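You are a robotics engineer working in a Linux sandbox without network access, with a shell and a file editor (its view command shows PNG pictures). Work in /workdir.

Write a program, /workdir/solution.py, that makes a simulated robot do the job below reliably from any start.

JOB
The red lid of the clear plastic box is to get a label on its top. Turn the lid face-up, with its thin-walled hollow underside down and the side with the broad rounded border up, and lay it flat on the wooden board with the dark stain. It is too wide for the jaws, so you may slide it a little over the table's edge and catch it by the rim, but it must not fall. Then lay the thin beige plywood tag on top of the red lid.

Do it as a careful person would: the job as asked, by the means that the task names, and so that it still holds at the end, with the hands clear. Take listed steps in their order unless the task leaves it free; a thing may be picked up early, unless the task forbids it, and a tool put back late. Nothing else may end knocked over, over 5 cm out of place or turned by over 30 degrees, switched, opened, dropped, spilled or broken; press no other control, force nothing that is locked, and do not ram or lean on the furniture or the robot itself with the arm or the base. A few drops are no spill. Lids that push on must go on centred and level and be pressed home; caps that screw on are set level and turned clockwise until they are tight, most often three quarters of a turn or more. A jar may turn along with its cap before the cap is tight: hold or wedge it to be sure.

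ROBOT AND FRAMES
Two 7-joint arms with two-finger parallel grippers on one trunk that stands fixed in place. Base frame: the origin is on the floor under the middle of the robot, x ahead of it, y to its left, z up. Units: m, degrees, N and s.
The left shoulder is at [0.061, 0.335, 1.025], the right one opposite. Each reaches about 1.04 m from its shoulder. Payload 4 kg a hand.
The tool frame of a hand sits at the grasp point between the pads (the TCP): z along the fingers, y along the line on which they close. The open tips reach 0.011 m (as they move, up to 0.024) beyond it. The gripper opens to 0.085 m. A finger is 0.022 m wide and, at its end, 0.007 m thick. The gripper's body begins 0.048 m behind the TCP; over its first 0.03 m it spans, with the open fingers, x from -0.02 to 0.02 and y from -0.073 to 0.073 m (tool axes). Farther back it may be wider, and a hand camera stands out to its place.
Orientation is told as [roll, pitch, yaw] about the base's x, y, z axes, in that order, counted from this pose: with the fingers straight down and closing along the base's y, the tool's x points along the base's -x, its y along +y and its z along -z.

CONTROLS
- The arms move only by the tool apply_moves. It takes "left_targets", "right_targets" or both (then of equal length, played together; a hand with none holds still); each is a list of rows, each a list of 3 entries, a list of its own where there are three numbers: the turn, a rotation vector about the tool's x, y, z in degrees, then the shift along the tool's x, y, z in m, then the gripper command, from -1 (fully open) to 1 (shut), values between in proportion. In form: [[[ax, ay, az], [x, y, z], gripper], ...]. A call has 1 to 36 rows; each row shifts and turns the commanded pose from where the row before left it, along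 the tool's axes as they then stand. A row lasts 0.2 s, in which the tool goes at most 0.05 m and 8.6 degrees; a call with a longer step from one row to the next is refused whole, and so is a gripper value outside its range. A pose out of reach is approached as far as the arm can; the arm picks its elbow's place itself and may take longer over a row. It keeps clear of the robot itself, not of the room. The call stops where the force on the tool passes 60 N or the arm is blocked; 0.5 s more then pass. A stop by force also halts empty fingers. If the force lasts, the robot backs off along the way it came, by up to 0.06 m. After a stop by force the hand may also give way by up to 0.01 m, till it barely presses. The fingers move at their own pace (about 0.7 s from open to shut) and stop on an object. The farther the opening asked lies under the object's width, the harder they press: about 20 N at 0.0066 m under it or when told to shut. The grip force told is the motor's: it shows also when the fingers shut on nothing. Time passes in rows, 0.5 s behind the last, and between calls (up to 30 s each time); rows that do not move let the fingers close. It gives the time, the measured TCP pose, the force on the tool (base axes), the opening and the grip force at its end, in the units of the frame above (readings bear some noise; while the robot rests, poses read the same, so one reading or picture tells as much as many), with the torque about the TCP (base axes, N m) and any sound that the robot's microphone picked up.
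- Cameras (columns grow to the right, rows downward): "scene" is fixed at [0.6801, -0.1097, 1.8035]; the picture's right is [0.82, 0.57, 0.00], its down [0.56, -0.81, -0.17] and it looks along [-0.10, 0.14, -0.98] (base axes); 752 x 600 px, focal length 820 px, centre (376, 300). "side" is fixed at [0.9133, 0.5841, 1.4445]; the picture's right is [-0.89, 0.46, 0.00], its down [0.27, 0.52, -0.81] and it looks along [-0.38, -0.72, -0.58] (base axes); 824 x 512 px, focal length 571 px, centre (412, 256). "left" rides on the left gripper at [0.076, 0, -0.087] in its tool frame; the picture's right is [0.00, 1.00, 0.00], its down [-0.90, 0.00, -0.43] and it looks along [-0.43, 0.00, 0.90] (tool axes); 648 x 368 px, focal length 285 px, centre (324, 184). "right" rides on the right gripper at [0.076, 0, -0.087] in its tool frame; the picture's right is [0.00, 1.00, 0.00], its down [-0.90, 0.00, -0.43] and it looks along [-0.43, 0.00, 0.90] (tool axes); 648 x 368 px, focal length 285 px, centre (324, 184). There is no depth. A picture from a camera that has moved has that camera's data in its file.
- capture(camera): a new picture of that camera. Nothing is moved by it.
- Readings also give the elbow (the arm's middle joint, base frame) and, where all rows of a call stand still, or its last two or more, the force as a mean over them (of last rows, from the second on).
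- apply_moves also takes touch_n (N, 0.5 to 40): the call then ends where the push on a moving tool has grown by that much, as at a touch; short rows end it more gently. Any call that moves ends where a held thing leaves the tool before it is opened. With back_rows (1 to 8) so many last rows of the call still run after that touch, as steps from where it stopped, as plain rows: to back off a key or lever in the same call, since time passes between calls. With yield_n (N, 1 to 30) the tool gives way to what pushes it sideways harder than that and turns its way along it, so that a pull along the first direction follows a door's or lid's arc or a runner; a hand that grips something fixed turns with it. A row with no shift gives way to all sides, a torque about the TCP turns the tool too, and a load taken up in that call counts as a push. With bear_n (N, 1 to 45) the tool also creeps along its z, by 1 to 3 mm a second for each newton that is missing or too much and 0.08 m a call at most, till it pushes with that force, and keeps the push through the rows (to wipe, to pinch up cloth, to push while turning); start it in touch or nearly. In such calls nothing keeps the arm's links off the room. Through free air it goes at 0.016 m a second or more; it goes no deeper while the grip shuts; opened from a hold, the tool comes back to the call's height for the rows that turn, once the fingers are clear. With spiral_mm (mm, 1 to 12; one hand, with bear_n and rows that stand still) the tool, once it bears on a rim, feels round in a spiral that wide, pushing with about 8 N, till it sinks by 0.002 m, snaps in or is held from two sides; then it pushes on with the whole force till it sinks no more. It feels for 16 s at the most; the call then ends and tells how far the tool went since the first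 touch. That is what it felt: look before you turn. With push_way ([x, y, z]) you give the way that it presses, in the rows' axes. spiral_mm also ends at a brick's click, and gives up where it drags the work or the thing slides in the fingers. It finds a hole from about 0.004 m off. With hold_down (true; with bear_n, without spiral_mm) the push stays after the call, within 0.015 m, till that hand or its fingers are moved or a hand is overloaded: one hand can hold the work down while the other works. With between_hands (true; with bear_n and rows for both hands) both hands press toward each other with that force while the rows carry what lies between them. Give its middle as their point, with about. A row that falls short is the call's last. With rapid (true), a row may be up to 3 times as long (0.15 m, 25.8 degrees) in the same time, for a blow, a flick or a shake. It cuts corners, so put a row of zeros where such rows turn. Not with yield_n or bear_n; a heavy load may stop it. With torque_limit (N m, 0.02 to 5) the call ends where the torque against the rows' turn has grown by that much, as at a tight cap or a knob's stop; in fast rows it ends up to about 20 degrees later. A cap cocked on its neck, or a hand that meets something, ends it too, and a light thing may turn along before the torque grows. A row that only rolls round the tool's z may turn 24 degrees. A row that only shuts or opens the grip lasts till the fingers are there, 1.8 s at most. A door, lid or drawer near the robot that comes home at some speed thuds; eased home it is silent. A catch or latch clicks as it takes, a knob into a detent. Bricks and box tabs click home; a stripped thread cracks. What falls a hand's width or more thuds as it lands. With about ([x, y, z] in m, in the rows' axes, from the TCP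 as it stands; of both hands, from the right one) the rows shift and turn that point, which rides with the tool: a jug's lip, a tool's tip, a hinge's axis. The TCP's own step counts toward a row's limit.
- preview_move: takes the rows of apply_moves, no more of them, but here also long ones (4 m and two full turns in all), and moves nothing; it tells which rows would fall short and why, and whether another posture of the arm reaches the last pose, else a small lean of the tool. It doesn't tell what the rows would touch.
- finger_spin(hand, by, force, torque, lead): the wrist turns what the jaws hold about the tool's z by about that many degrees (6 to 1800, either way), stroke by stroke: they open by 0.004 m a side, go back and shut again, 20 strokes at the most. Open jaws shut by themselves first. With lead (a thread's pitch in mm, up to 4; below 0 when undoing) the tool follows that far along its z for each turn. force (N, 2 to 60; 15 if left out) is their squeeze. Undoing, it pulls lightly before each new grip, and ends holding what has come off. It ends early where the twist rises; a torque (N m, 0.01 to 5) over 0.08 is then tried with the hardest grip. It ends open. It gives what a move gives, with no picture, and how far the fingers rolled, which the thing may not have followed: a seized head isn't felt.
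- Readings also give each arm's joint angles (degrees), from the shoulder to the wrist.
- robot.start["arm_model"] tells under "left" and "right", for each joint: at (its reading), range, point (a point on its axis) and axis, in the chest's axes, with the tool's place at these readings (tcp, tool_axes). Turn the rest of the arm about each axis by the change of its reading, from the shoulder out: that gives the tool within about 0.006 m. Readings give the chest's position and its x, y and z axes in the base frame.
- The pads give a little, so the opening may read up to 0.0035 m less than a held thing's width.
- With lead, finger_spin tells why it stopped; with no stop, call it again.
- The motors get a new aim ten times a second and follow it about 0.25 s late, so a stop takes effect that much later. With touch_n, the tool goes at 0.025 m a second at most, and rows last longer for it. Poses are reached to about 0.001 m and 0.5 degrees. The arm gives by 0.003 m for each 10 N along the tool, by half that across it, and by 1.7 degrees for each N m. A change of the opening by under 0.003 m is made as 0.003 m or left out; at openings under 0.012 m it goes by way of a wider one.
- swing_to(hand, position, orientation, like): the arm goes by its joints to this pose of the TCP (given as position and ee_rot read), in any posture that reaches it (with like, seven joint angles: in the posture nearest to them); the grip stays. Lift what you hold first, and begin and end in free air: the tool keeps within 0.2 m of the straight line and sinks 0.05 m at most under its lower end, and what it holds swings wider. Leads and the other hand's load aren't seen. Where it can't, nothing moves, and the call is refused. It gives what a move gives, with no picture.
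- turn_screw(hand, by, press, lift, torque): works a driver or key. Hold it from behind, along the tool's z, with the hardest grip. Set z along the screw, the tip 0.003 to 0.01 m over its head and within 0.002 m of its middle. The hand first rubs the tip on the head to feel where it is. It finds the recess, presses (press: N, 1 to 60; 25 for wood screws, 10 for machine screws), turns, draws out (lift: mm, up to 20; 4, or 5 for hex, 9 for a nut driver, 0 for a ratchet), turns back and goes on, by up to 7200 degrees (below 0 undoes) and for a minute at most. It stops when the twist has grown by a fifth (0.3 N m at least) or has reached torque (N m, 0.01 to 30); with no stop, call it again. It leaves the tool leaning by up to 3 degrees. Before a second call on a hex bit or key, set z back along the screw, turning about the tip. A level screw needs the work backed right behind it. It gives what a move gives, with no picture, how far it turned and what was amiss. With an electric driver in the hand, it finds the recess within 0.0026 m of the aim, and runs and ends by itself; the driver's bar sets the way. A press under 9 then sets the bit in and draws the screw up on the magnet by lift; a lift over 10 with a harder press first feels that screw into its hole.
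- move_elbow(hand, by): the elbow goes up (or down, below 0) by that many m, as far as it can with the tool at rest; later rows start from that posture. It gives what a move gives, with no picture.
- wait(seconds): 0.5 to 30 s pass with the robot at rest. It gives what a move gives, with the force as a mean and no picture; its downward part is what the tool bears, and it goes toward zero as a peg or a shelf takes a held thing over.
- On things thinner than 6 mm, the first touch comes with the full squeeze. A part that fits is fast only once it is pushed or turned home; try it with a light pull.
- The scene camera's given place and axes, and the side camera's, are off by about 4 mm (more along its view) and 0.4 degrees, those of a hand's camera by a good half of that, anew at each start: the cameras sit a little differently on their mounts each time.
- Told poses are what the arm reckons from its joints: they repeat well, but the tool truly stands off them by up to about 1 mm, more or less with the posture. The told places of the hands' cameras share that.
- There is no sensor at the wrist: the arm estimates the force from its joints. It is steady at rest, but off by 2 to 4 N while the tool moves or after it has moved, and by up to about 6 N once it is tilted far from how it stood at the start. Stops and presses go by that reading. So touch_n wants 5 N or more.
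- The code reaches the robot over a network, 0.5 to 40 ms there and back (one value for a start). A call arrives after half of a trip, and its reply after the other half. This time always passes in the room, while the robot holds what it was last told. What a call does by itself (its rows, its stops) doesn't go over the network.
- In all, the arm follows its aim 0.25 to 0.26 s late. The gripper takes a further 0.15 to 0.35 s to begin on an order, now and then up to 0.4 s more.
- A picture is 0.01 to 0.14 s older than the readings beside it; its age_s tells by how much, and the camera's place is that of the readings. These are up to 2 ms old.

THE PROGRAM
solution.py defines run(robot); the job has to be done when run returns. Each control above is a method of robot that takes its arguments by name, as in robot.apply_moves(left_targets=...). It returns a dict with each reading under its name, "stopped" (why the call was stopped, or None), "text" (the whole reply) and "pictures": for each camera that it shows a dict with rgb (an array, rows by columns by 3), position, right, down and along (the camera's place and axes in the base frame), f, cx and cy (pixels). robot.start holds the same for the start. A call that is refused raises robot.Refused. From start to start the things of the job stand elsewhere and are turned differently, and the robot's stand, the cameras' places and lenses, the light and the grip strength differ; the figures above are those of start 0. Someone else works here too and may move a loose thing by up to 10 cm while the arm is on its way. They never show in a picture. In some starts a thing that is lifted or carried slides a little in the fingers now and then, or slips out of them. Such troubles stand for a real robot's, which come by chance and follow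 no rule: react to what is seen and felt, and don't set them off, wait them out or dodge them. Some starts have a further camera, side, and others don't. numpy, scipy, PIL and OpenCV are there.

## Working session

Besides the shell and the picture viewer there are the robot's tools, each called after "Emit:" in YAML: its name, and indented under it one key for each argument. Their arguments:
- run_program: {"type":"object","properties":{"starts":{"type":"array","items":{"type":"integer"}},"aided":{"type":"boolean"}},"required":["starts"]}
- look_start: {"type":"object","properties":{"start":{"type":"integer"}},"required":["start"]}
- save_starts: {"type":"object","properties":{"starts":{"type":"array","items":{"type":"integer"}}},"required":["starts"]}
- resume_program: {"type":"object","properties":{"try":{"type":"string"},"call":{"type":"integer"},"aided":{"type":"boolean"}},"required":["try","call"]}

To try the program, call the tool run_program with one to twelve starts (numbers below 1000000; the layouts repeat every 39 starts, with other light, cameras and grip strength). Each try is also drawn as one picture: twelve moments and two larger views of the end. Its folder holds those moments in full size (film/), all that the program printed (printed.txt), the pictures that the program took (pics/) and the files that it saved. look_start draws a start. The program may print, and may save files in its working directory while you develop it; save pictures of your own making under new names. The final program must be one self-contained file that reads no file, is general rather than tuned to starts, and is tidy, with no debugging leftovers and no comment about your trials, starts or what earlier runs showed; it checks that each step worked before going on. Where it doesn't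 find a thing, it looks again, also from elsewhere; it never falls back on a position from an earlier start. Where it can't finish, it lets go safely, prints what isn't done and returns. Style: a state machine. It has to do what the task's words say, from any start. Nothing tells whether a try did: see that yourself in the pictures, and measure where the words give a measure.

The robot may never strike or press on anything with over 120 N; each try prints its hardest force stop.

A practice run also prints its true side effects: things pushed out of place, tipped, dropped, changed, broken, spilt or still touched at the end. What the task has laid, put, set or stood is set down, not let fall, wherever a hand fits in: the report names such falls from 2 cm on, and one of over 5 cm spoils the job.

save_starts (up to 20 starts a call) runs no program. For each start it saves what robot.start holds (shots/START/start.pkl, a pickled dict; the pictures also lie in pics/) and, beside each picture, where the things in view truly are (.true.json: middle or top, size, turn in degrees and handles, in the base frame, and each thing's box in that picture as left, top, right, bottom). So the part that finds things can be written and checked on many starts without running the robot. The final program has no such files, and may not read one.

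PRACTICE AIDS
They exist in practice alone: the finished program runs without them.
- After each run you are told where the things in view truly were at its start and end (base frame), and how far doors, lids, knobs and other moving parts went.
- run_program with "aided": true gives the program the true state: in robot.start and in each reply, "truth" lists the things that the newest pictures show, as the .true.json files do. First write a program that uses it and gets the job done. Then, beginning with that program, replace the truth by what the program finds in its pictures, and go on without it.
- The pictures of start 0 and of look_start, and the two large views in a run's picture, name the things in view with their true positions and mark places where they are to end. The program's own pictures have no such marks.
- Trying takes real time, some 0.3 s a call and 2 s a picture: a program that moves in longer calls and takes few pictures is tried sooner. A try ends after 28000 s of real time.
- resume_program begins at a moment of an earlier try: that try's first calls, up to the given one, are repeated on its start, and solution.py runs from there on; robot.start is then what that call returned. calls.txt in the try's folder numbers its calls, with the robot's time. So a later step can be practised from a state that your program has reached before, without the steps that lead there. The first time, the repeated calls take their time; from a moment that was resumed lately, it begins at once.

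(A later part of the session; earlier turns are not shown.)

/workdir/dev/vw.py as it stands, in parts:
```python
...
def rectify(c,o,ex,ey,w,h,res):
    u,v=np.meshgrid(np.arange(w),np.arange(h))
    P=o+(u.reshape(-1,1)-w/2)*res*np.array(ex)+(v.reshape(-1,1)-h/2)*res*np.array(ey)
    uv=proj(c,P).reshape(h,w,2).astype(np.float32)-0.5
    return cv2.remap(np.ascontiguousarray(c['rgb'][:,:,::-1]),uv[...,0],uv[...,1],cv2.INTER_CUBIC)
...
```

View /workdir/v/a.jpg

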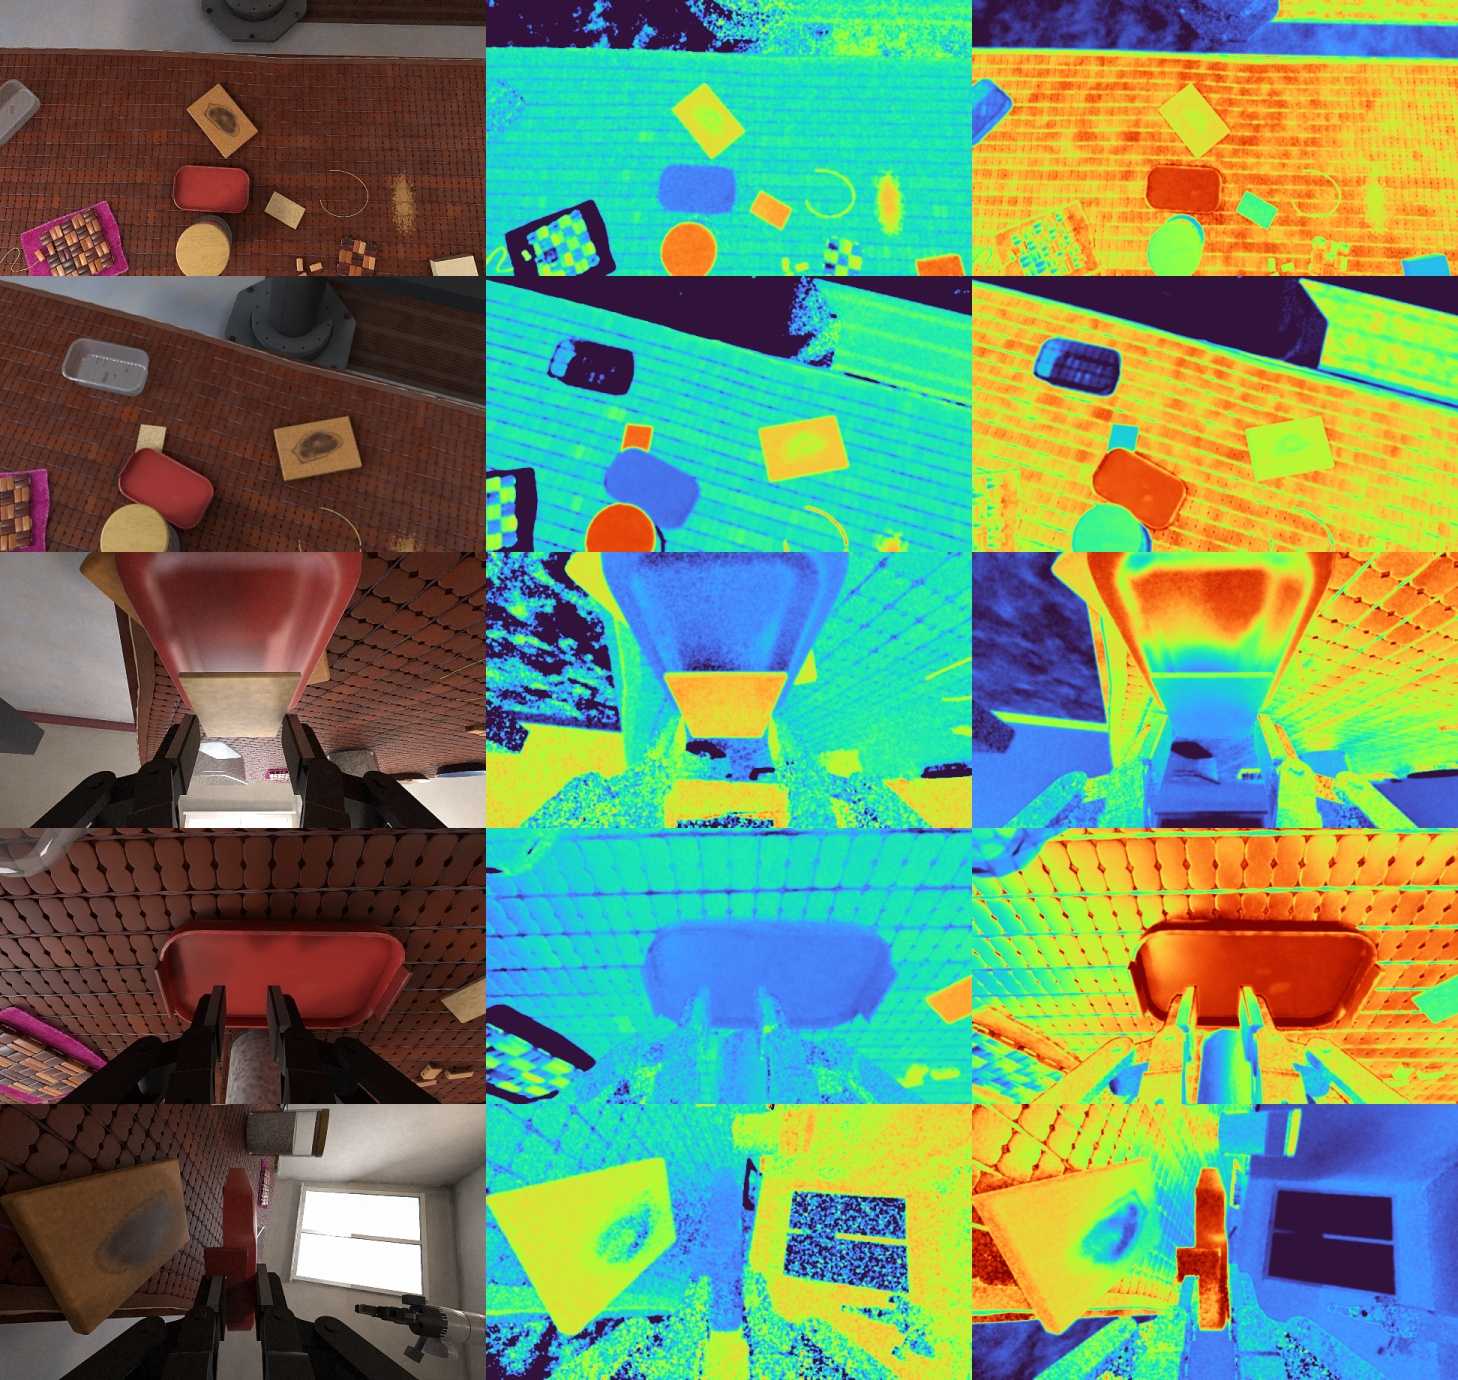

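```bash
cd /workdir; ls; ls dev runs; cat dev/lib0.py dev/kin.py
```

```text
dev
mont.py
ov.py
ov2.py
pics
runs
shots
solution.py
start0
v
dev:
col.py
e1.py
e2.py
e3.py
e4.py
e5.py
e6.py
e7.py
hand.py
kin.py
lib0.py
t1.py
t2.py
vw.py

runs:
003_start2
004_start2
005_start2
006_start2
007_start2
008_start2
009_start2
010_start2
import numpy as np, cv2, math, pickle
from scipy.spatial.transform import Rotation as Ro
np.set_printoptions(precision=4,suppress=True,linewidth=200)
R0=np.diag([-1.,1,-1])
def unit(v):
    v=np.asarray(v,float); return v/np.linalg.norm(v)
def rot(axis,deg): return Ro.from_rotvec(unit(axis)*np.radians(deg)).as_matrix()
def frame(z,y):
    z=unit(z); y=np.asarray(y,float); y=unit(y-z*(y@z)); return np.column_stack([np.cross(y,z),y,z])
def eul(R): return Ro.from_matrix(R@R0.T).as_euler('xyz',degrees=True)
class Bot:
    def __init__(s,robot):
        s.r=robot; s.last=dict(robot.start); s.g={}
        for h in('left','right'): s.g[h]=s.cmd(s.last[h+'_width']) if s.last[h+'_grasp_force']<2 else 1.0
        s.c={h:s.pose(h) for h in('left','right')}
    def cmd(s,w): return float(np.clip(1-2*w/0.085,-1,1))
    def upd(s,rep,tag=''):
        s.last.update(rep); return rep
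    def pose(s,h):
        return np.array(s.last[h+'_position']),Ro.from_euler('xyz',s.last[h+'_ee_rot'],degrees=True).as_matrix()@R0
    def show(s,h,tag=''):
        l=s.last
        print(tag,h[0],l['t'],l[h+'_position'],'F',l[h+'_contact_force'],'w',l[h+'_width'],l[h+'_grasp_force'],'m%d'%margin(l[h+'_joint angles']),(l.get('stopped') or '')[:70])
    def rows(s,h,ways,step=0.04,ang=7.5):
        p,R=s.c[h]; out=[]
        for (p1,R1) in ways:
            p1=np.asarray(p1,float)
            rv=Ro.from_matrix(R.T@R1).as_rotvec()
            n=max(1,math.ceil(max(np.linalg.norm(p1-p)/step,np.degrees(np.linalg.norm(rv))/ang)))
            d=(p1-p)/n
            for i in range(n):
                Ri=R@Ro.from_rotvec(rv*i/n).as_matrix()
                out.append([np.degrees(rv/n).tolist(),(Ri.T@d).tolist(),s.g[h]])
            p,R=p1,R1
        return out
    def go(s,h,p,R=None,w=None,step=0.04,ang=7.5,tag='',**kw):
        if R is None: R=s.c[h][1]
        if w is not None: s.g[h]=s.cmd(w)
        rows=s.rows(h,[(p,R)],step,ang)
        for i in range(0,len(rows),36):
            rep=s.upd(s.r.apply_moves(**{h+'_targets':rows[i:i+36]},**kw))
            if rep['stopped']: break
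        s.c[h]=s.pose(h) if rep['stopped'] or kw.get('bear_n') else (np.array(p,float),R)
        s.err=(s.pose(h)[0]-p)*1000
        s.show(h,tag+' e%s'%np.round(s.err,1)); return rep
    def grip(s,h,w,tag='grip',n=1):
        s.g[h]=s.cmd(w)
        rep=s.upd(s.r.apply_moves(**{h+'_targets':[[[0,0,0],[0,0,0],s.g[h]]]*n})); s.show(h,tag); return rep
    def swing(s,h,p,R,like=None,tag='swing'):
        kw={} if like is None else {'like':[float(a) for a in like]}
        rep=s.upd(s.r.swing_to(hand=h,position=[float(a) for a in p],orientation=eul(R).tolist(),**kw)); s.c[h]=(np.array(p,float),R); s.show(h,tag); return rep
    def cap(s,c,name=None):
        rep=s.r.capture(camera=c); pic=rep['pictures'][c]; s.last.update({k:v for k,v in rep.items()})
        if 'truth' in rep: print('  truth',c,[(t['centre'],t['yaw'],t['tilt'],t['foot_top_z']) for t in things(rep) if t['name'] in SHOW and t['size'][0]!=0.1])
        return pic
def things(rep):
    t=rep['truth']
    return t['things'] if isinstance(t,dict) else t
SHOW=()
UPPER,FORE,HAND=0.4208,0.3143,0.3095
LIM=np.array([[-175,175],[-126,126],[-175,175],[2,145],[-175,175],[-117,117],[-175,175.]])
def rz(a): c,s=math.cos(a),math.sin(a); return np.array([[c,-s,0],[s,c,0],[0,0,1.]])
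def ry(a): c,s=math.cos(a),math.sin(a); return np.array([[c,0,s],[0,1.,0],[-s,0,c]])
def fk(h,q):
    s=1 if h=='left' else -1
    q=np.radians(q); S=np.array([0.06,0.33*s,1.025])
    R1=rz(-s*q[0]); R2=R1@ry(q[1]); R3=R2@rz(s*q[2]); R4=R3@ry(q[3]); R5=R4@rz(s*q[4]); R6=R5@ry(q[5]); R7=R6@rz(s*q[6]+math.pi)
    U=S+R2[:,1]*0.0118*s; E=U+R2[:,2]*UPPER; W=E-R3[:,1]*0.0128*s+R4[:,2]*FORE; p=W+R7[:,2]*HAND
    ax=np.array([[0,0,-s],R1[:,1],s*R2[:,2],R3[:,1],s*R4[:,2],R5[:,1],s*R6[:,2]])
    pt=np.array([S,S,E,E,W,W,W])
    J=np.vstack([np.cross(ax,p-pt).T,ax.T])
    return p,R7,J,E,W
def track(h,q,p1,R1,wt=np.ones(7)):
    q=np.array(q,float); p0,R0_,_,_,_=fk(h,q); rv=Ro.from_matrix(R1@R0_.T).as_rotvec()
    n=max(1,int(max(np.linalg.norm(p1-p0)/0.01,np.linalg.norm(rv)/0.03))); out=[]
    for i in list(range(1,n+1))+[n]:
        pt=p0+(p1-p0)*i/n; Rt=Ro.from_rotvec(rv*i/n).as_matrix()@R0_
        p,R,J,E,W=fk(h,q)
        e=np.r_[pt-p,Ro.from_matrix(Rt@R.T).as_rotvec()]
        Jw=J*wt
        q=q+np.degrees(wt*(Jw.T@np.linalg.solve(Jw@Jw.T+1e-5*np.eye(6),e))); out.append(q)
    return np.array(out)
def ik(h,p,R,psi=0.):
    s=1 if h=='left' else -1
    S=np.array([0.06,0.33*s,1.025]); W=p-R[:,2]*HAND; d=np.linalg.norm(W-S)
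    if d>UPPER+FORE-0.002 or d<0.2: return []
    n=(W-S)/d; u=unit(np.array([0,0,1.])-n*n[2]); v=np.cross(u,n)*s
    ca=(UPPER**2+d*d-FORE**2)/(2*UPPER*d); sa=math.sqrt(1-ca*ca); ps=math.radians(psi)
    E=S+UPPER*(ca*n+sa*(math.cos(ps)*u+math.sin(ps)*v))
    z3=unit(E-S); f=unit(W-E); x3=unit(f-z3*(f@z3)); R3=np.column_stack([x3,np.cross(z3,x3),z3]); q4=math.acos(f@z3)
    def zyz(M): return math.atan2(M[1,2],M[0,2]),math.acos(np.clip(M[2,2],-1,1)),math.atan2(M[2,1],-M[2,0])
    a,b,c=zyz(R3); e,g,k=zyz((R3@ry(q4)).T@R@rz(math.pi)); out=[]
    for (e,g,k) in((e,g,k),(e+math.pi,-g,k+math.pi)):
        q=np.degrees([-s*a,b,s*c,q4,s*e,g,s*k]); out.append((q+180)%360-180)
    return out
def margin(q): q=np.atleast_2d(q); return float(np.minimum(q-LIM[:,0],LIM[:,1]-q).min())
```

```bash
cd /workdir; cat dev/e5.py dev/e6.py dev/vw.py dev/col.py
```

```text
def Rb(phi,th,ys):
    z=rz(np.radians(phi))@np.array([math.cos(np.radians(th)),0,-math.sin(np.radians(th))]); return frame(z,[0,0,ys])
def run(robot):
    b=Bot(robot); out={}
    T={t['name']:t for t in things(robot.start) if t['size'][0]>0.14 or t['name']=='plywood tag'}
    lid=T['lid']; c=np.array(lid['centre']);h='right'
    Z=rot([0,0,1],lid['yaw']+90)
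    R=Z@rot([0,1,0],-12)@R0
    p=c+Z@np.array([0,-0.083,0])
    b.go(h,p+[-0.003,0,0.05],R,w=0.025,tag='above')
    b.go(h,p+[-0.003,0,0.027],R,tag='down',step=0.01)
    b.grip(h,0)
    pa,Ra=b.pose(h)
    RL=np.column_stack([Z@[0,-1,0],Z@[-1,0,0],[0,0,-1]])  # x toward the pinched tab
    tA=RL.T@(pa-c); RA=RL.T@Ra
    b.go(h,pa+[-0.01,0,0.12],R,tag='lift')
    phi=-70; cH=np.array([0.6,0.02,0.92]); d=rz(np.radians(phi))@np.array([1.,0,0])
    RH=np.column_stack([d,np.cross([0,0,-1],d),[0,0,-1]])
    b.go(h,cH+RH@tA,RH@RA,tag='H')
    ys=-1; RB=Rb(phi,0,ys); pB=cH+d*(-0.085+0.014-0.024)
    q=[q for q in ik('left',pB-d*0.06,RB,15) if q[5]<0][0]; print(q)
    b.go('left',[0.5,0.25,1.1],R0,w=0.045)
    b.swing('left',pB-d*0.06+[0,0,0.05],RB,like=q)
    b.go('left',pB-d*0.06,RB)
    
    b.go('left',pB,RB,step=0.02)
    
    b.grip('left',0); b.show('right')
    b.grip('right',0.03); b.show('left')
    
    pa,Ra=b.pose('right'); b.go('right',pa+[0,0,0.06]); b.go('right',[0.5,-0.3,1.1],R0)
    sg=1 if (RB@rot([0,0,1],90))[2,0]>0 else -1
    b.go('left',pB,RB@rot([0,0,1],90*sg)); b.go('left',pB,RB@rot([0,0,1],180*sg))
    

    bd=T['brown wooden board']; cb=np.array(bd['centre']); cb[2]=0.774; phi=-70; d=rz(np.radians(phi))@np.array([1.,0,0])
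    th=18; R=Rb(phi,th,-ys); z=R[:,2]; up=R[:,1]*(-ys)
    piv=cb+d*0.085
    p=piv-z*(0.085+0.095)+up*0.0085
    b.go('left',p+[0,0,0.05],R,tag='over')
    b.go('left',p+[0,0,0.001],R,tag='set',step=0.01)
    out['f']=b.cap('left')
    pad=p+[0,0,0.001]-up*0.0085+z*0.010
    w=0.04
    b.go('left',pad+up*w/2-z*0.009,R,w=w,step=0.003,tag='open')
    out['g']=b.cap('left')
    R2=Rb(phi,40,-ys); z2=R2[:,2]; up2=R2[:,1]*(-ys)
    pad2=cb-d*0.085+[0,0,0.014*0.64+0.007*0.77+0.002]
    p2=pad2+up2*w/2-z2*0.009
    b.go('left',p2,R2,step=0.006,ang=3,tag='low')
    out['h']=b.cap('left')
    b.go('left',p2-d*0.007,R2,step=0.003,tag='out1')
    out['i']=b.cap('left')
    b.go('left',p2-d*0.03,R2,step=0.003,tag='out')
    out['j']=b.cap('left')
    b.go('left',p2-d*0.04+[0,0,0.1],R2,tag='away')
    out['k']=b.cap('left'); b.cap('side')
    pickle.dump(out,open('out.pkl','wb'))
SHOW=('plywood tag',)
def Rd(phi,tilt,flip=False):
    R=rz(np.radians(phi))@rot([0,1,0],-tilt)@R0
    return R@rz(math.pi) if flip else R
def tip(w): return 0.024-0.057*(1-math.sqrt(1-((w/2-0.006)/0.057)**2))
def low(R,w): return -R[2,2]*tip(w)+abs(R[2,0])*0.011
def run(robot):
    b=Bot(robot); out={}; h='left'
    b.go(h,b.c[h][0]+[0,0,0.1])
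    R=Rd(-41,0); p=np.array([0.64,0.03,0.85])
    q=[q for q in ik(h,p+[0,0,.1],R) if q[5]>0][0]; print(q)
    b.swing(h,p+[0,0,.1],R,like=q)
    for w in(0.0,0.03,0.05,0.065,0.085):
        b.go(h,[0.64,0.03,0.795],R,w=w); b.grip(h,w)
        b.go(h,[0.64,0.03,0.76],R,step=0.002,touch_n=6,tag='T %.3f pred %.4f'%(w,0.76+tip(w)))
    b.go(h,[0.64,0.03,0.85],R,w=0.025)
    c=np.array([0.77,0.093,0.763]); 
    R=Rd(-41,30); off=lambda R,w: R[:,2]*tip(w)+R[:,0]*0.011*(-np.sign(R[2,0]))
    b.go(h,c-off(R,0.025)+[0,0,0.01],R)
    out['a']=b.cap(h)
    b.go(h,c-off(R,0.025)+[0,0,-0.01],R,step=0.002,touch_n=6,tag='ontag pred %.4f'%(c-off(R,0.025))[2])
    z=b.pose(h)[0][2]-0.0015
    R2=Rd(-20,30); p=c+[-0.04,0,0]-off(R2,0.025); p[2]=z
    b.go(h,p,R2,step=0.008,ang=4,tag='drag')
    out['b']=b.cap(h)
    b.go(h,p+[0,0,0.02],R2,w=0.064)
    T=[t for t in things(b.last) if t['name']=='plywood tag'][0]; c=np.array(T['centre']); c[2]=0.76; yaw=(T['yaw']+90)%180-90
    R=Rd(yaw,35)
    b.go(h,c-off(R,0.064)+[0,0,0.006],R)
    b.go(h,c-off(R,0.064)+[0,0,-0.01],R,step=0.002,touch_n=6,tag='table pred %.4f'%(c-off(R,0.064))[2])
    p=b.pose(h)[0]-R[:,2]*(tip(0.05)-tip(0.064))
    b.go(h,p,R)
    b.grip(h,0.043)
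    out['c']=b.cap(h)
    b.go(h,p+[0,0,0.06],R)
    out['d']=b.cap(h)
    R=Rd(-69,35); c=np.array([0.51,0.159,0.791])
    b.go(h,c-off(R,0.05)+[0,0,0.03],R)
    out['e']=b.cap(h)
    b.go(h,c-off(R,0.05)+[0,0,-0.01],R,step=0.002,touch_n=6,tag='lid pred %.4f'%(c-off(R,0.05))[2])
    out['f']=b.cap(h)
    b.grip(h,0.064)
    b.go(h,b.c[h][0]+[0,0,0.08])
    out['g']=b.cap(h)
    pickle.dump(out,open('out.pkl','wb'))
import pickle,numpy as np,cv2
def proj(c,P):
    d=np.atleast_2d(P)-c['position']; z=d@c['along']
    return np.stack([c['cx']+c['f']*(d@c['right'])/z,c['cy']+c['f']*(d@c['down'])/z],1)
def rectify(c,o,ex,ey,w,h,res):
    u,v=np.meshgrid(np.arange(w),np.arange(h))
    P=o+(u.reshape(-1,1)-w/2)*res*np.array(ex)+(v.reshape(-1,1)-h/2)*res*np.array(ey)
    uv=proj(c,P).reshape(h,w,2).astype(np.float32)-0.5
    return cv2.remap(np.ascontiguousarray(c['rgb'][:,:,::-1]),uv[...,0],uv[...,1],cv2.INTER_CUBIC)
def gam(im,g=0.6): return (255*(im/255.)**g).astype(np.uint8)
import sys;sys.path.insert(0,'/workdir/dev')
from vw import *
import json,glob
def truth(s):
    th={}
    for f in glob.glob(f'/workdir/shots/{s}/pics/*.true.json'):
        for t in json.load(open(f))['things']:
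            th['jarlid' if t['size'][0]==0.1 else t['name']]=t
    return th
def patch(c,t,k=0.55,z=None):
    a=np.radians(t['yaw']);u=np.array([np.cos(a),np.sin(a),0]);v=np.array([-np.sin(a),np.cos(a),0])
    P=[np.array(t['centre'])+u*t['size'][0]/2*k*i+v*t['size'][1]/2*k*j for i,j in((1,1),(1,-1),(-1,-1),(-1,1))]
    m=np.zeros(c['rgb'].shape[:2],np.uint8);cv2.fillConvexPoly(m,proj(c,P).astype(np.int32),1);return m>0
if __name__=='__main__':
  np.set_printoptions(precision=2,suppress=True,linewidth=200)
  S={}
  for s in range(39):
    d=pickle.load(open(f'shots/{s}/start.pkl','rb'));th=truth(s)
    if 'lid' not in th: continue
    for cam in('scene','side'):
        c=d['pictures'][cam];im=cv2.GaussianBlur(c['rgb'].astype(np.float32),(0,0),1.0)
        x,y,_=th['lid']['centre']
        regs={k:patch(c,th[k],0.6) for k in('lid','plywood tag')}
        regs['board']=patch(c,th['brown wooden board'],.9)&~patch(c,th['brown wooden board'],.75)
        regs['mat']=patch(c,dict(centre=[x-.05,y-.2,.76],size=[.1,.1],yaw=0),1)
        regs['jar']=patch(c,dict(centre=[x+.107,y,.94],size=[.1,.1],yaw=0),.4)
        for k,m in regs.items():
            if m.sum()<20: continue
            r,g,b=im[m].T
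            S.setdefault((cam,k),[]).append([np.median(r),np.median(g/r),np.median(b/r),np.median((g-b)/(r-b+1e-3)),np.std((g-b)/(r-b+1e-3))])
  for k,v in S.items():
    print(k,*np.percentile(v,[8,50,92],axis=0).T)
```

View /workdir/start0/pics/000_scene.png

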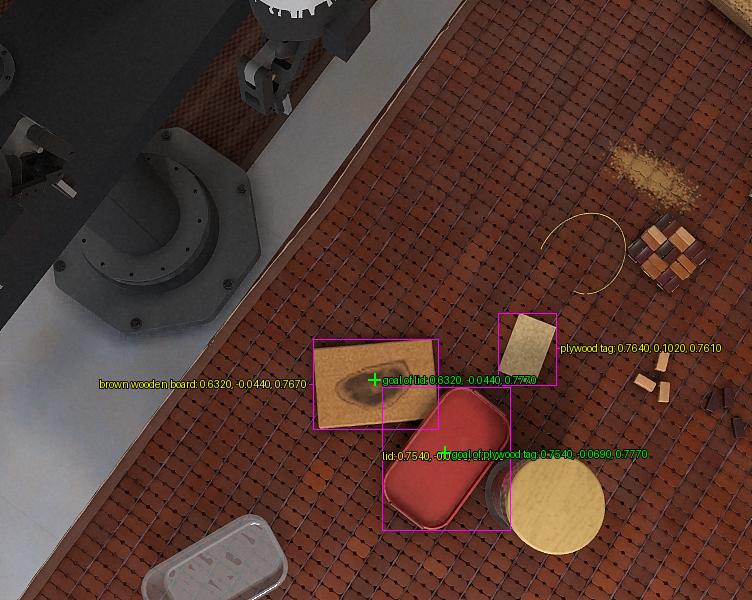

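```bash
cd /workdir; cat mont.py; cat > dev/top.py <<'E'
import sys;sys.path.insert(0,'/workdir/dev')
from vw import *
ims=[]
for s in map(int,sys.argv[2:]):
    d=pickle.load(open(f'shots/{s}/start.pkl','rb'));c=d['pictures']['scene']
    im=rectify(c,np.array([0.70,-0.02,0.765]),[0,-1,0],[-1,0,0],400,300,0.0023)
    cv2.putText(im,str(s),(5,20),0,0.7,(0,255,255),2); ims.append(im)
while len(ims)%5: ims.append(ims[0]*0)
cv2.imwrite(sys.argv[1],np.vstack([np.hstack(ims[i:i+5]) for i in range(0,len(ims),5)]))
E
python dev/top.py v/a.jpg $(seq 0 19); python dev/top.py v/b.jpg $(seq 20 38)
```

```text
import pickle,sys,numpy as np,cv2
cam=sys.argv[1]; ss=[int(a) for a in sys.argv[3:]]
ims=[]
for s in ss:
    d=pickle.load(open(f'shots/{s}/start.pkl','rb'))
    im=d['pictures'][cam]['rgb'][:,:,::-1].copy()
    cv2.putText(im,str(s),(10,30),0,1,(0,255,255),2)
    ims.append(im)
while len(ims)%3: ims.append(ims[0]*0)
M=np.vstack([np.hstack(ims[i:i+3]) for i in range(0,len(ims),3)])
cv2.imwrite(sys.argv[2],M)
```

View /workdir/v/a.jpg

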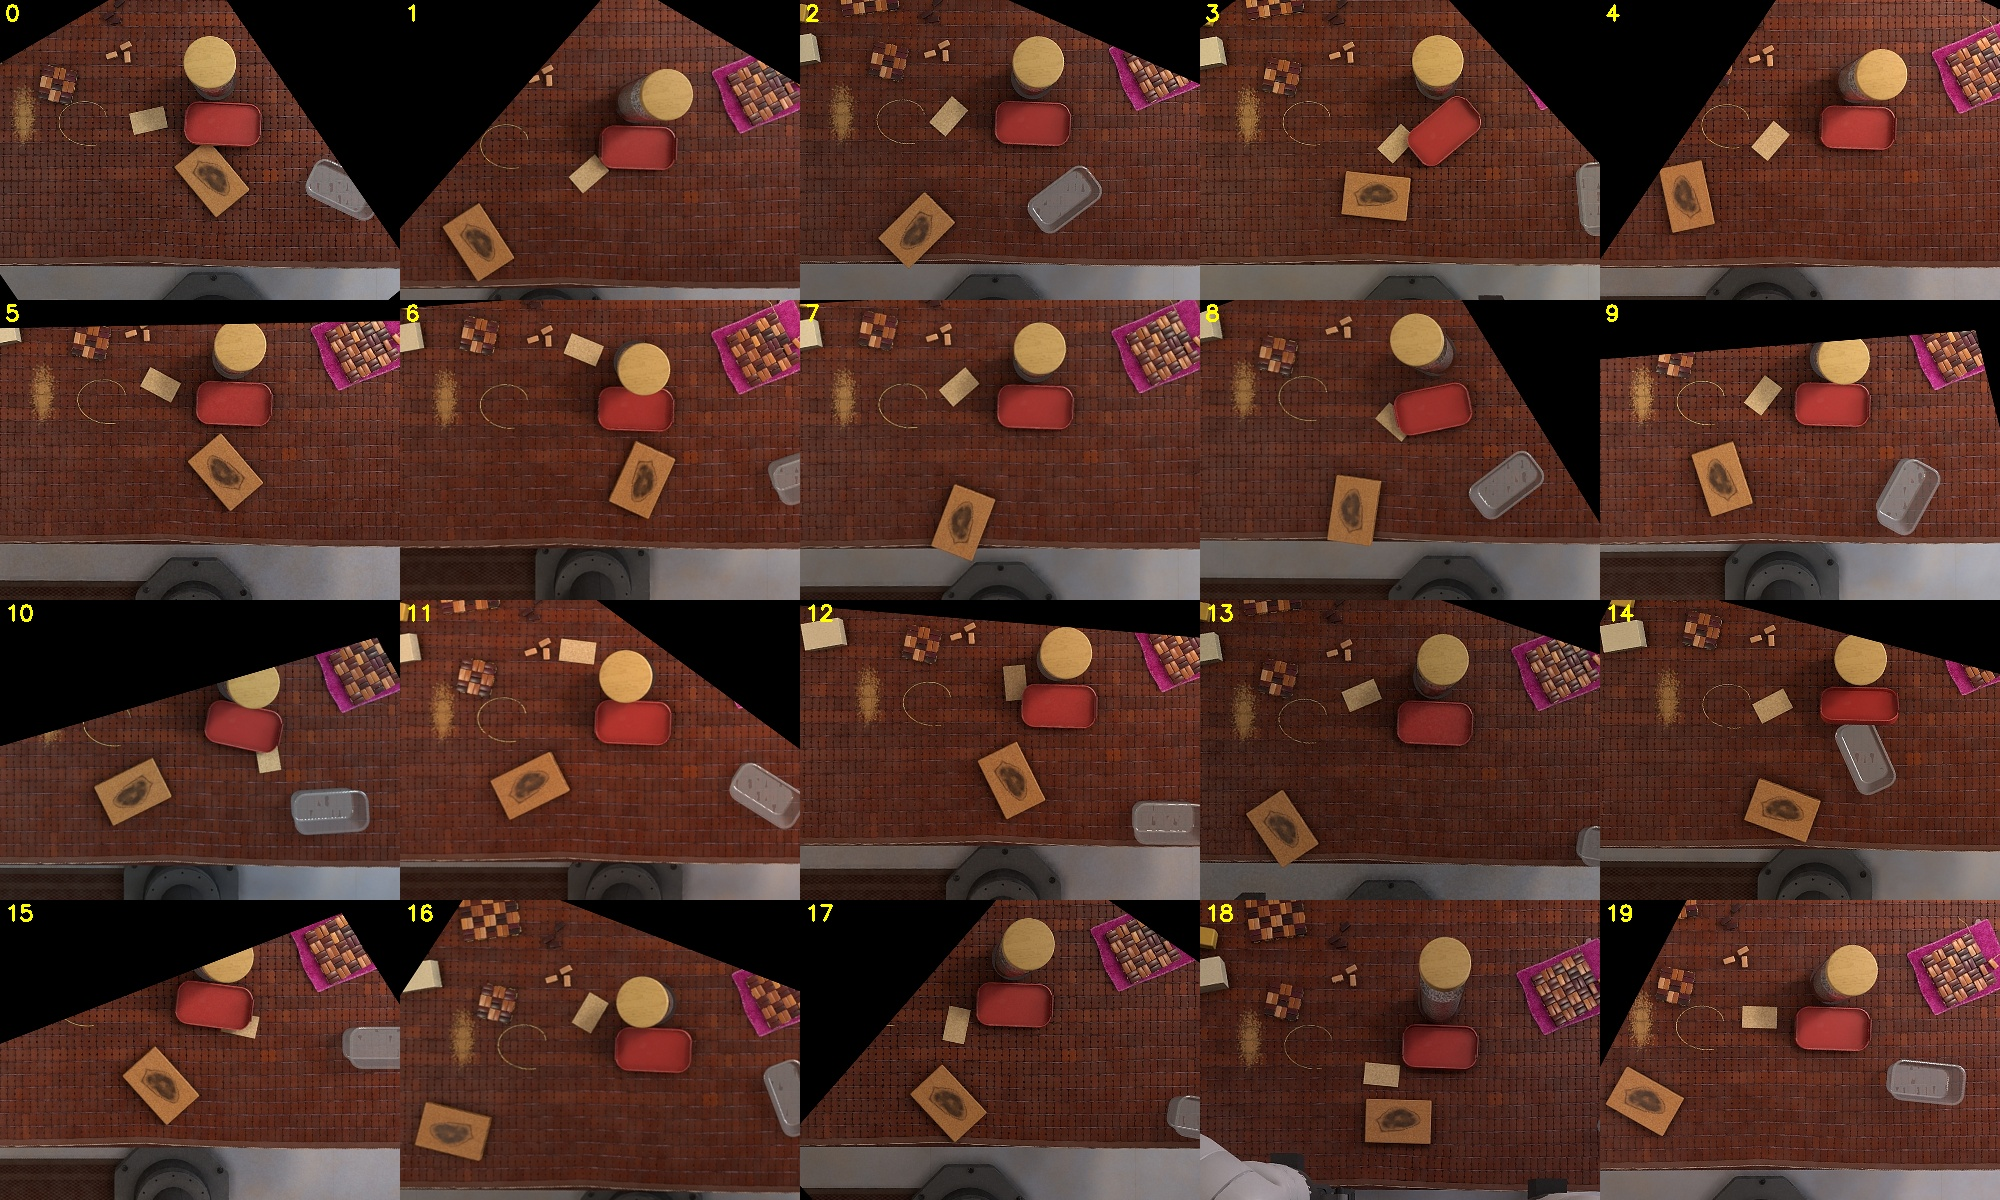

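View /workdir/v/b.jpg

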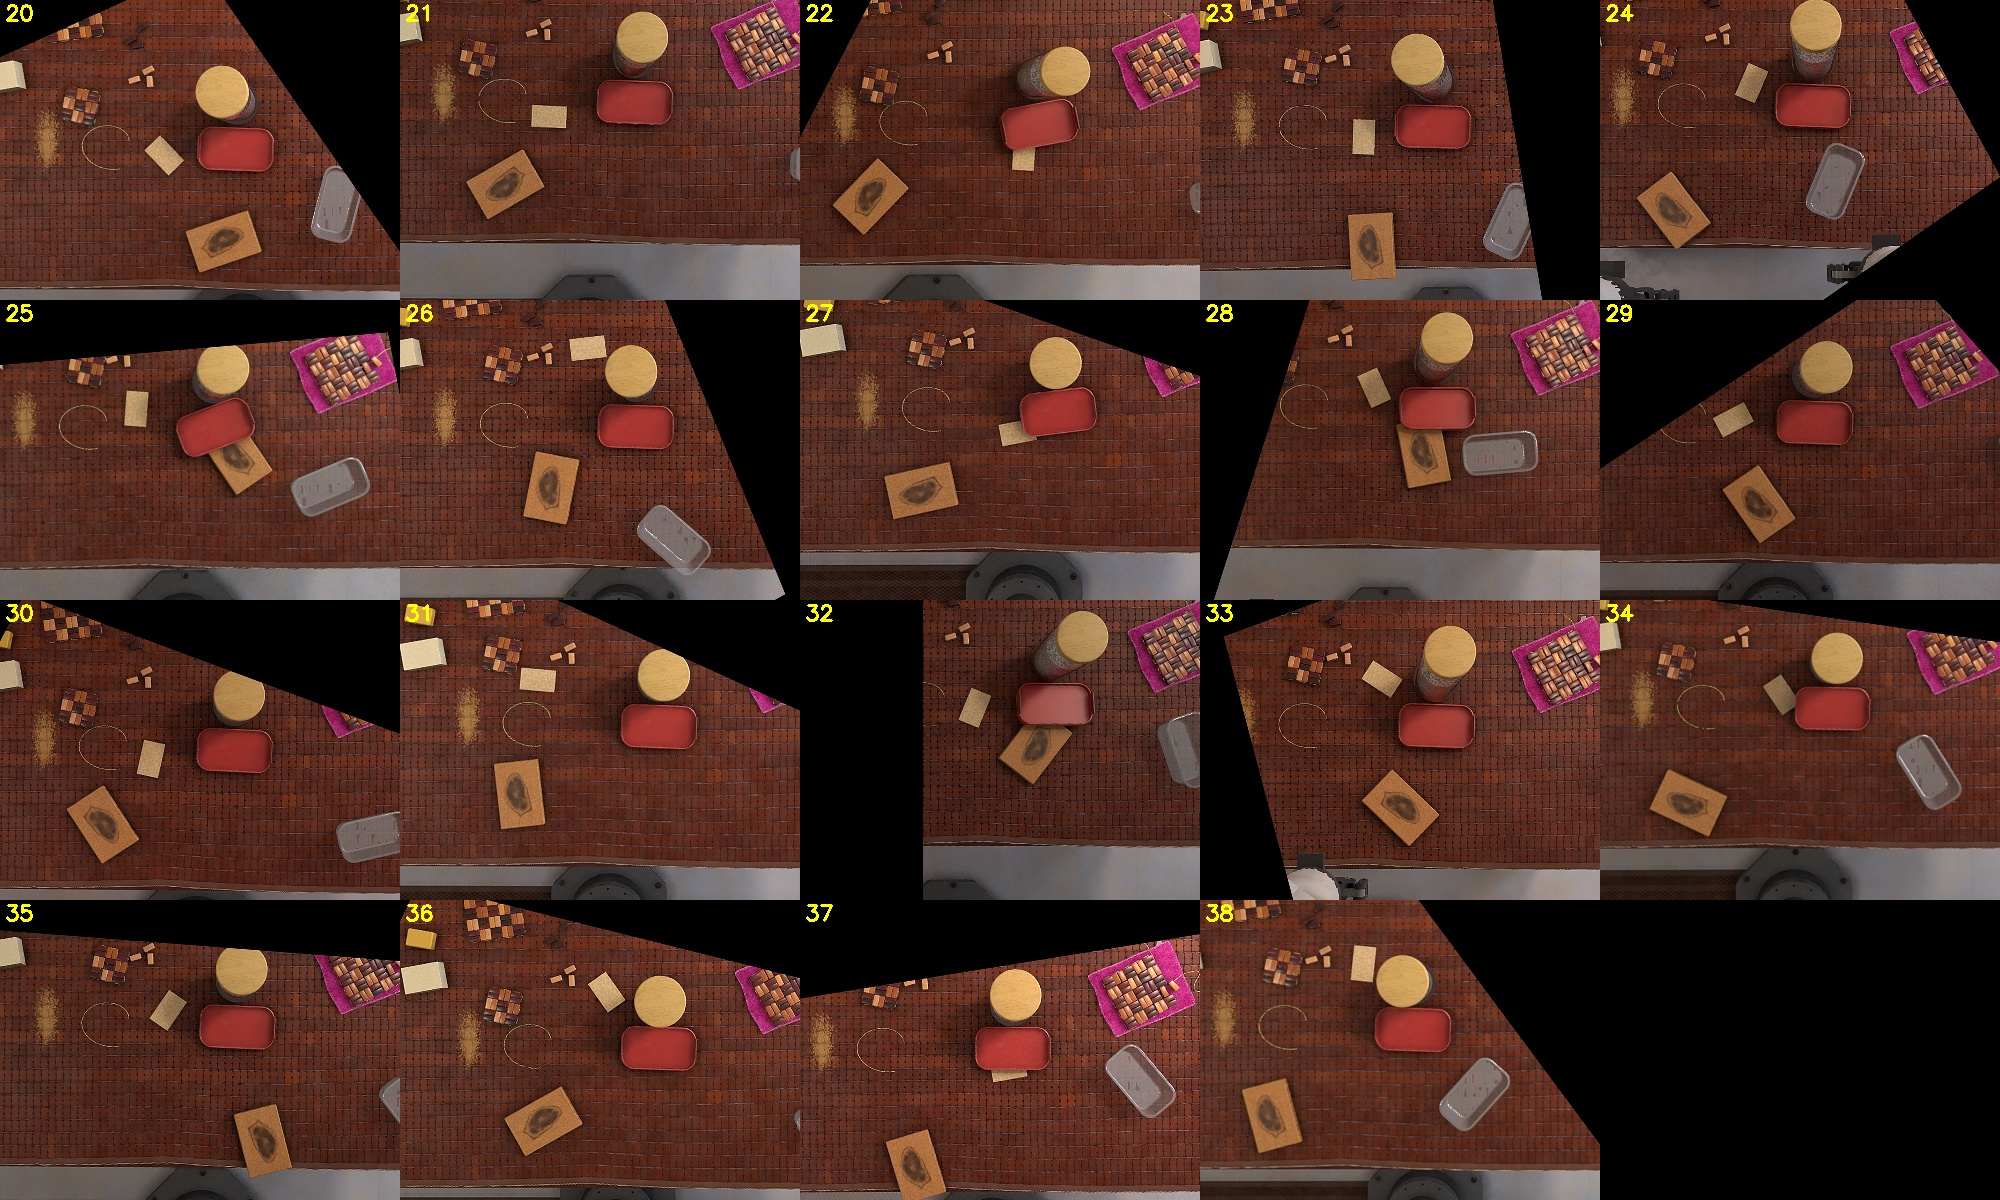

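```bash
cd /workdir; for r in runs/*; do echo $r $(ls $r) $(ls $r/pics 2>/dev/null| grep png | tr '\n' ' '); done; python - <<'E'
import json,glob,collections
N=collections.Counter()
for f in glob.glob('/workdir/shots/*/pics/*.true.json'):
    for t in json.load(open(f))['things']: N[(t['name'],tuple(t['size']))]+=1
print(N)
print(open('/workdir/shots/14/pics/'+sorted(__import__('os').listdir('/workdir/shots/14/pics'))[-1]).read()[:1500])
E
cat runs/009_start2/pics/*.json | head -c 600
```

```text
runs/003_start2 calls.txt film film.png pics printed.txt solution.py 000_left.png 000_right.png 000_scene.png 000_side.png 002_right.png
runs/004_start2 calls.txt film film.png pics printed.txt solution.py 000_left.png 000_right.png 000_scene.png 000_side.png 002_right.png 005_right.png 007_right.png 009_side.png 011_right.png 015_right.png 016_side.png 018_right.png 019_side.png
runs/005_start2 calls.txt film film.png out.pkl pics printed.txt solution.py 000_left.png 000_right.png 000_scene.png 000_side.png 007_left.png 011_left.png 014_left.png 017_left.png 021_left.png 024_left.png 029_right.png 032_right.png 034_right.png 038_right.png 040_right.png 042_left.png 045_left.png 047_left.png
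runs/006_start2 calls.txt film film.png out.pkl pics printed.txt solution.py 048_left.png 053_left.png 055_left.png 058_left.png 060_left.png 062_left.png 065_left.png
runs/007_start2 calls.txt film film.png out.pkl pics printed.txt solution.py 000_left.png 000_right.png 000_scene.png 000_side.png 012_left.png 014_left.png 015_right.png 019_left.png 025_left.png 028_left.png 031_left.png 032_side.png 034_left.png 036_left.png 037_side.png 039_left.png 042_left.png 044_left.png 045_side.png
runs/008_start2 calls.txt film film.png out.pkl pics printed.txt solution.py 000_left.png 000_right.png 000_scene.png 000_side.png 024_left.png 026_left.png 028_left.png 030_left.png 033_left.png 035_left.png 036_side.png
runs/009_start2 calls.txt film film.png out.pkl pics printed.txt solution.py 037_side.png 062_left.png 066_left.png 073_left.png 075_left.png 078_left.png 080_left.png 084_left.png
runs/010_start2 calls.txt film film.png pics printed.txt solution.py 038_side.png 047_left.png 051_left.png 060_left.png 062_left.png 067_left.png 077_left.png 079_left.png 084_left.png
Counter({('lid', (0.17, 0.098, 0.017)): 156, ('brown wooden board', (0.15, 0.1, 0.014)): 156, ('plywood tag', (0.08, 0.05, 0.003)): 156, ('lidded box', (0.162, 0.09, 0.061)): 32, ('lid', (0.1, 0.1, 0.025)): 8})
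{"time_s": 0.0, "things": [{"name": "lid", "centre": [0.812, -0.152, 0.8], "size": [0.17, 0.098, 0.017], "yaw": -91.0, "tilt": 135, "foot_top_z": [0.76, 0.841], "box": [257, 276, 318, 355]}, {"name": "brown wooden board", "centre": [0.571, 0.022, 0.767], "size": [0.15, 0.1, 0.014], "yaw": 70.0, "tilt": 0, "foot_top_z": [0.76, 0.774], "box": [354, 371, 454, 462]}, {"name": "plywood tag", "centre": [0.808, 0.047, 0.761], "size": [0.08, 0.05, 0.003], "yaw": -62.0, "tilt": 0, "foot_top_z": [0.76, 0.763], "box": [238, 390, 276, 435]}]}
{"position": [1.0177, 0.4105, 1.6344], "right": [-0.685, 0.7286, 0.0], "down": [0.5285, 0.4969, -0.6883], "along": [-0.5015, -0.4715, -0.7254], "f": 589.4, "cx": 412.0, "cy": 256.0, "age_s": 0.07}{"position": [0.6865, 0.1647, 0.837], "right": [0.6567, 0.7542, -0.0031], "down": [0.4266, -0.368, 0.8262], "along": [0.6219, -0.5439, -0.5634], "f": 285.2, "cx": 324.0, "cy": 184.0, "age_s": 0.031}{"position": [0.6258, 0.1308, 0.8263], "right": [0.3422, 0.9397, -0.0001], "down": [0.5285, -0.1924, 0.8269], "along": [0.777, -0.283, -0.5624], "f": 285.2, "cx": 324.0, "cy": 184.0, "age_s": 0.038}{"positi
```

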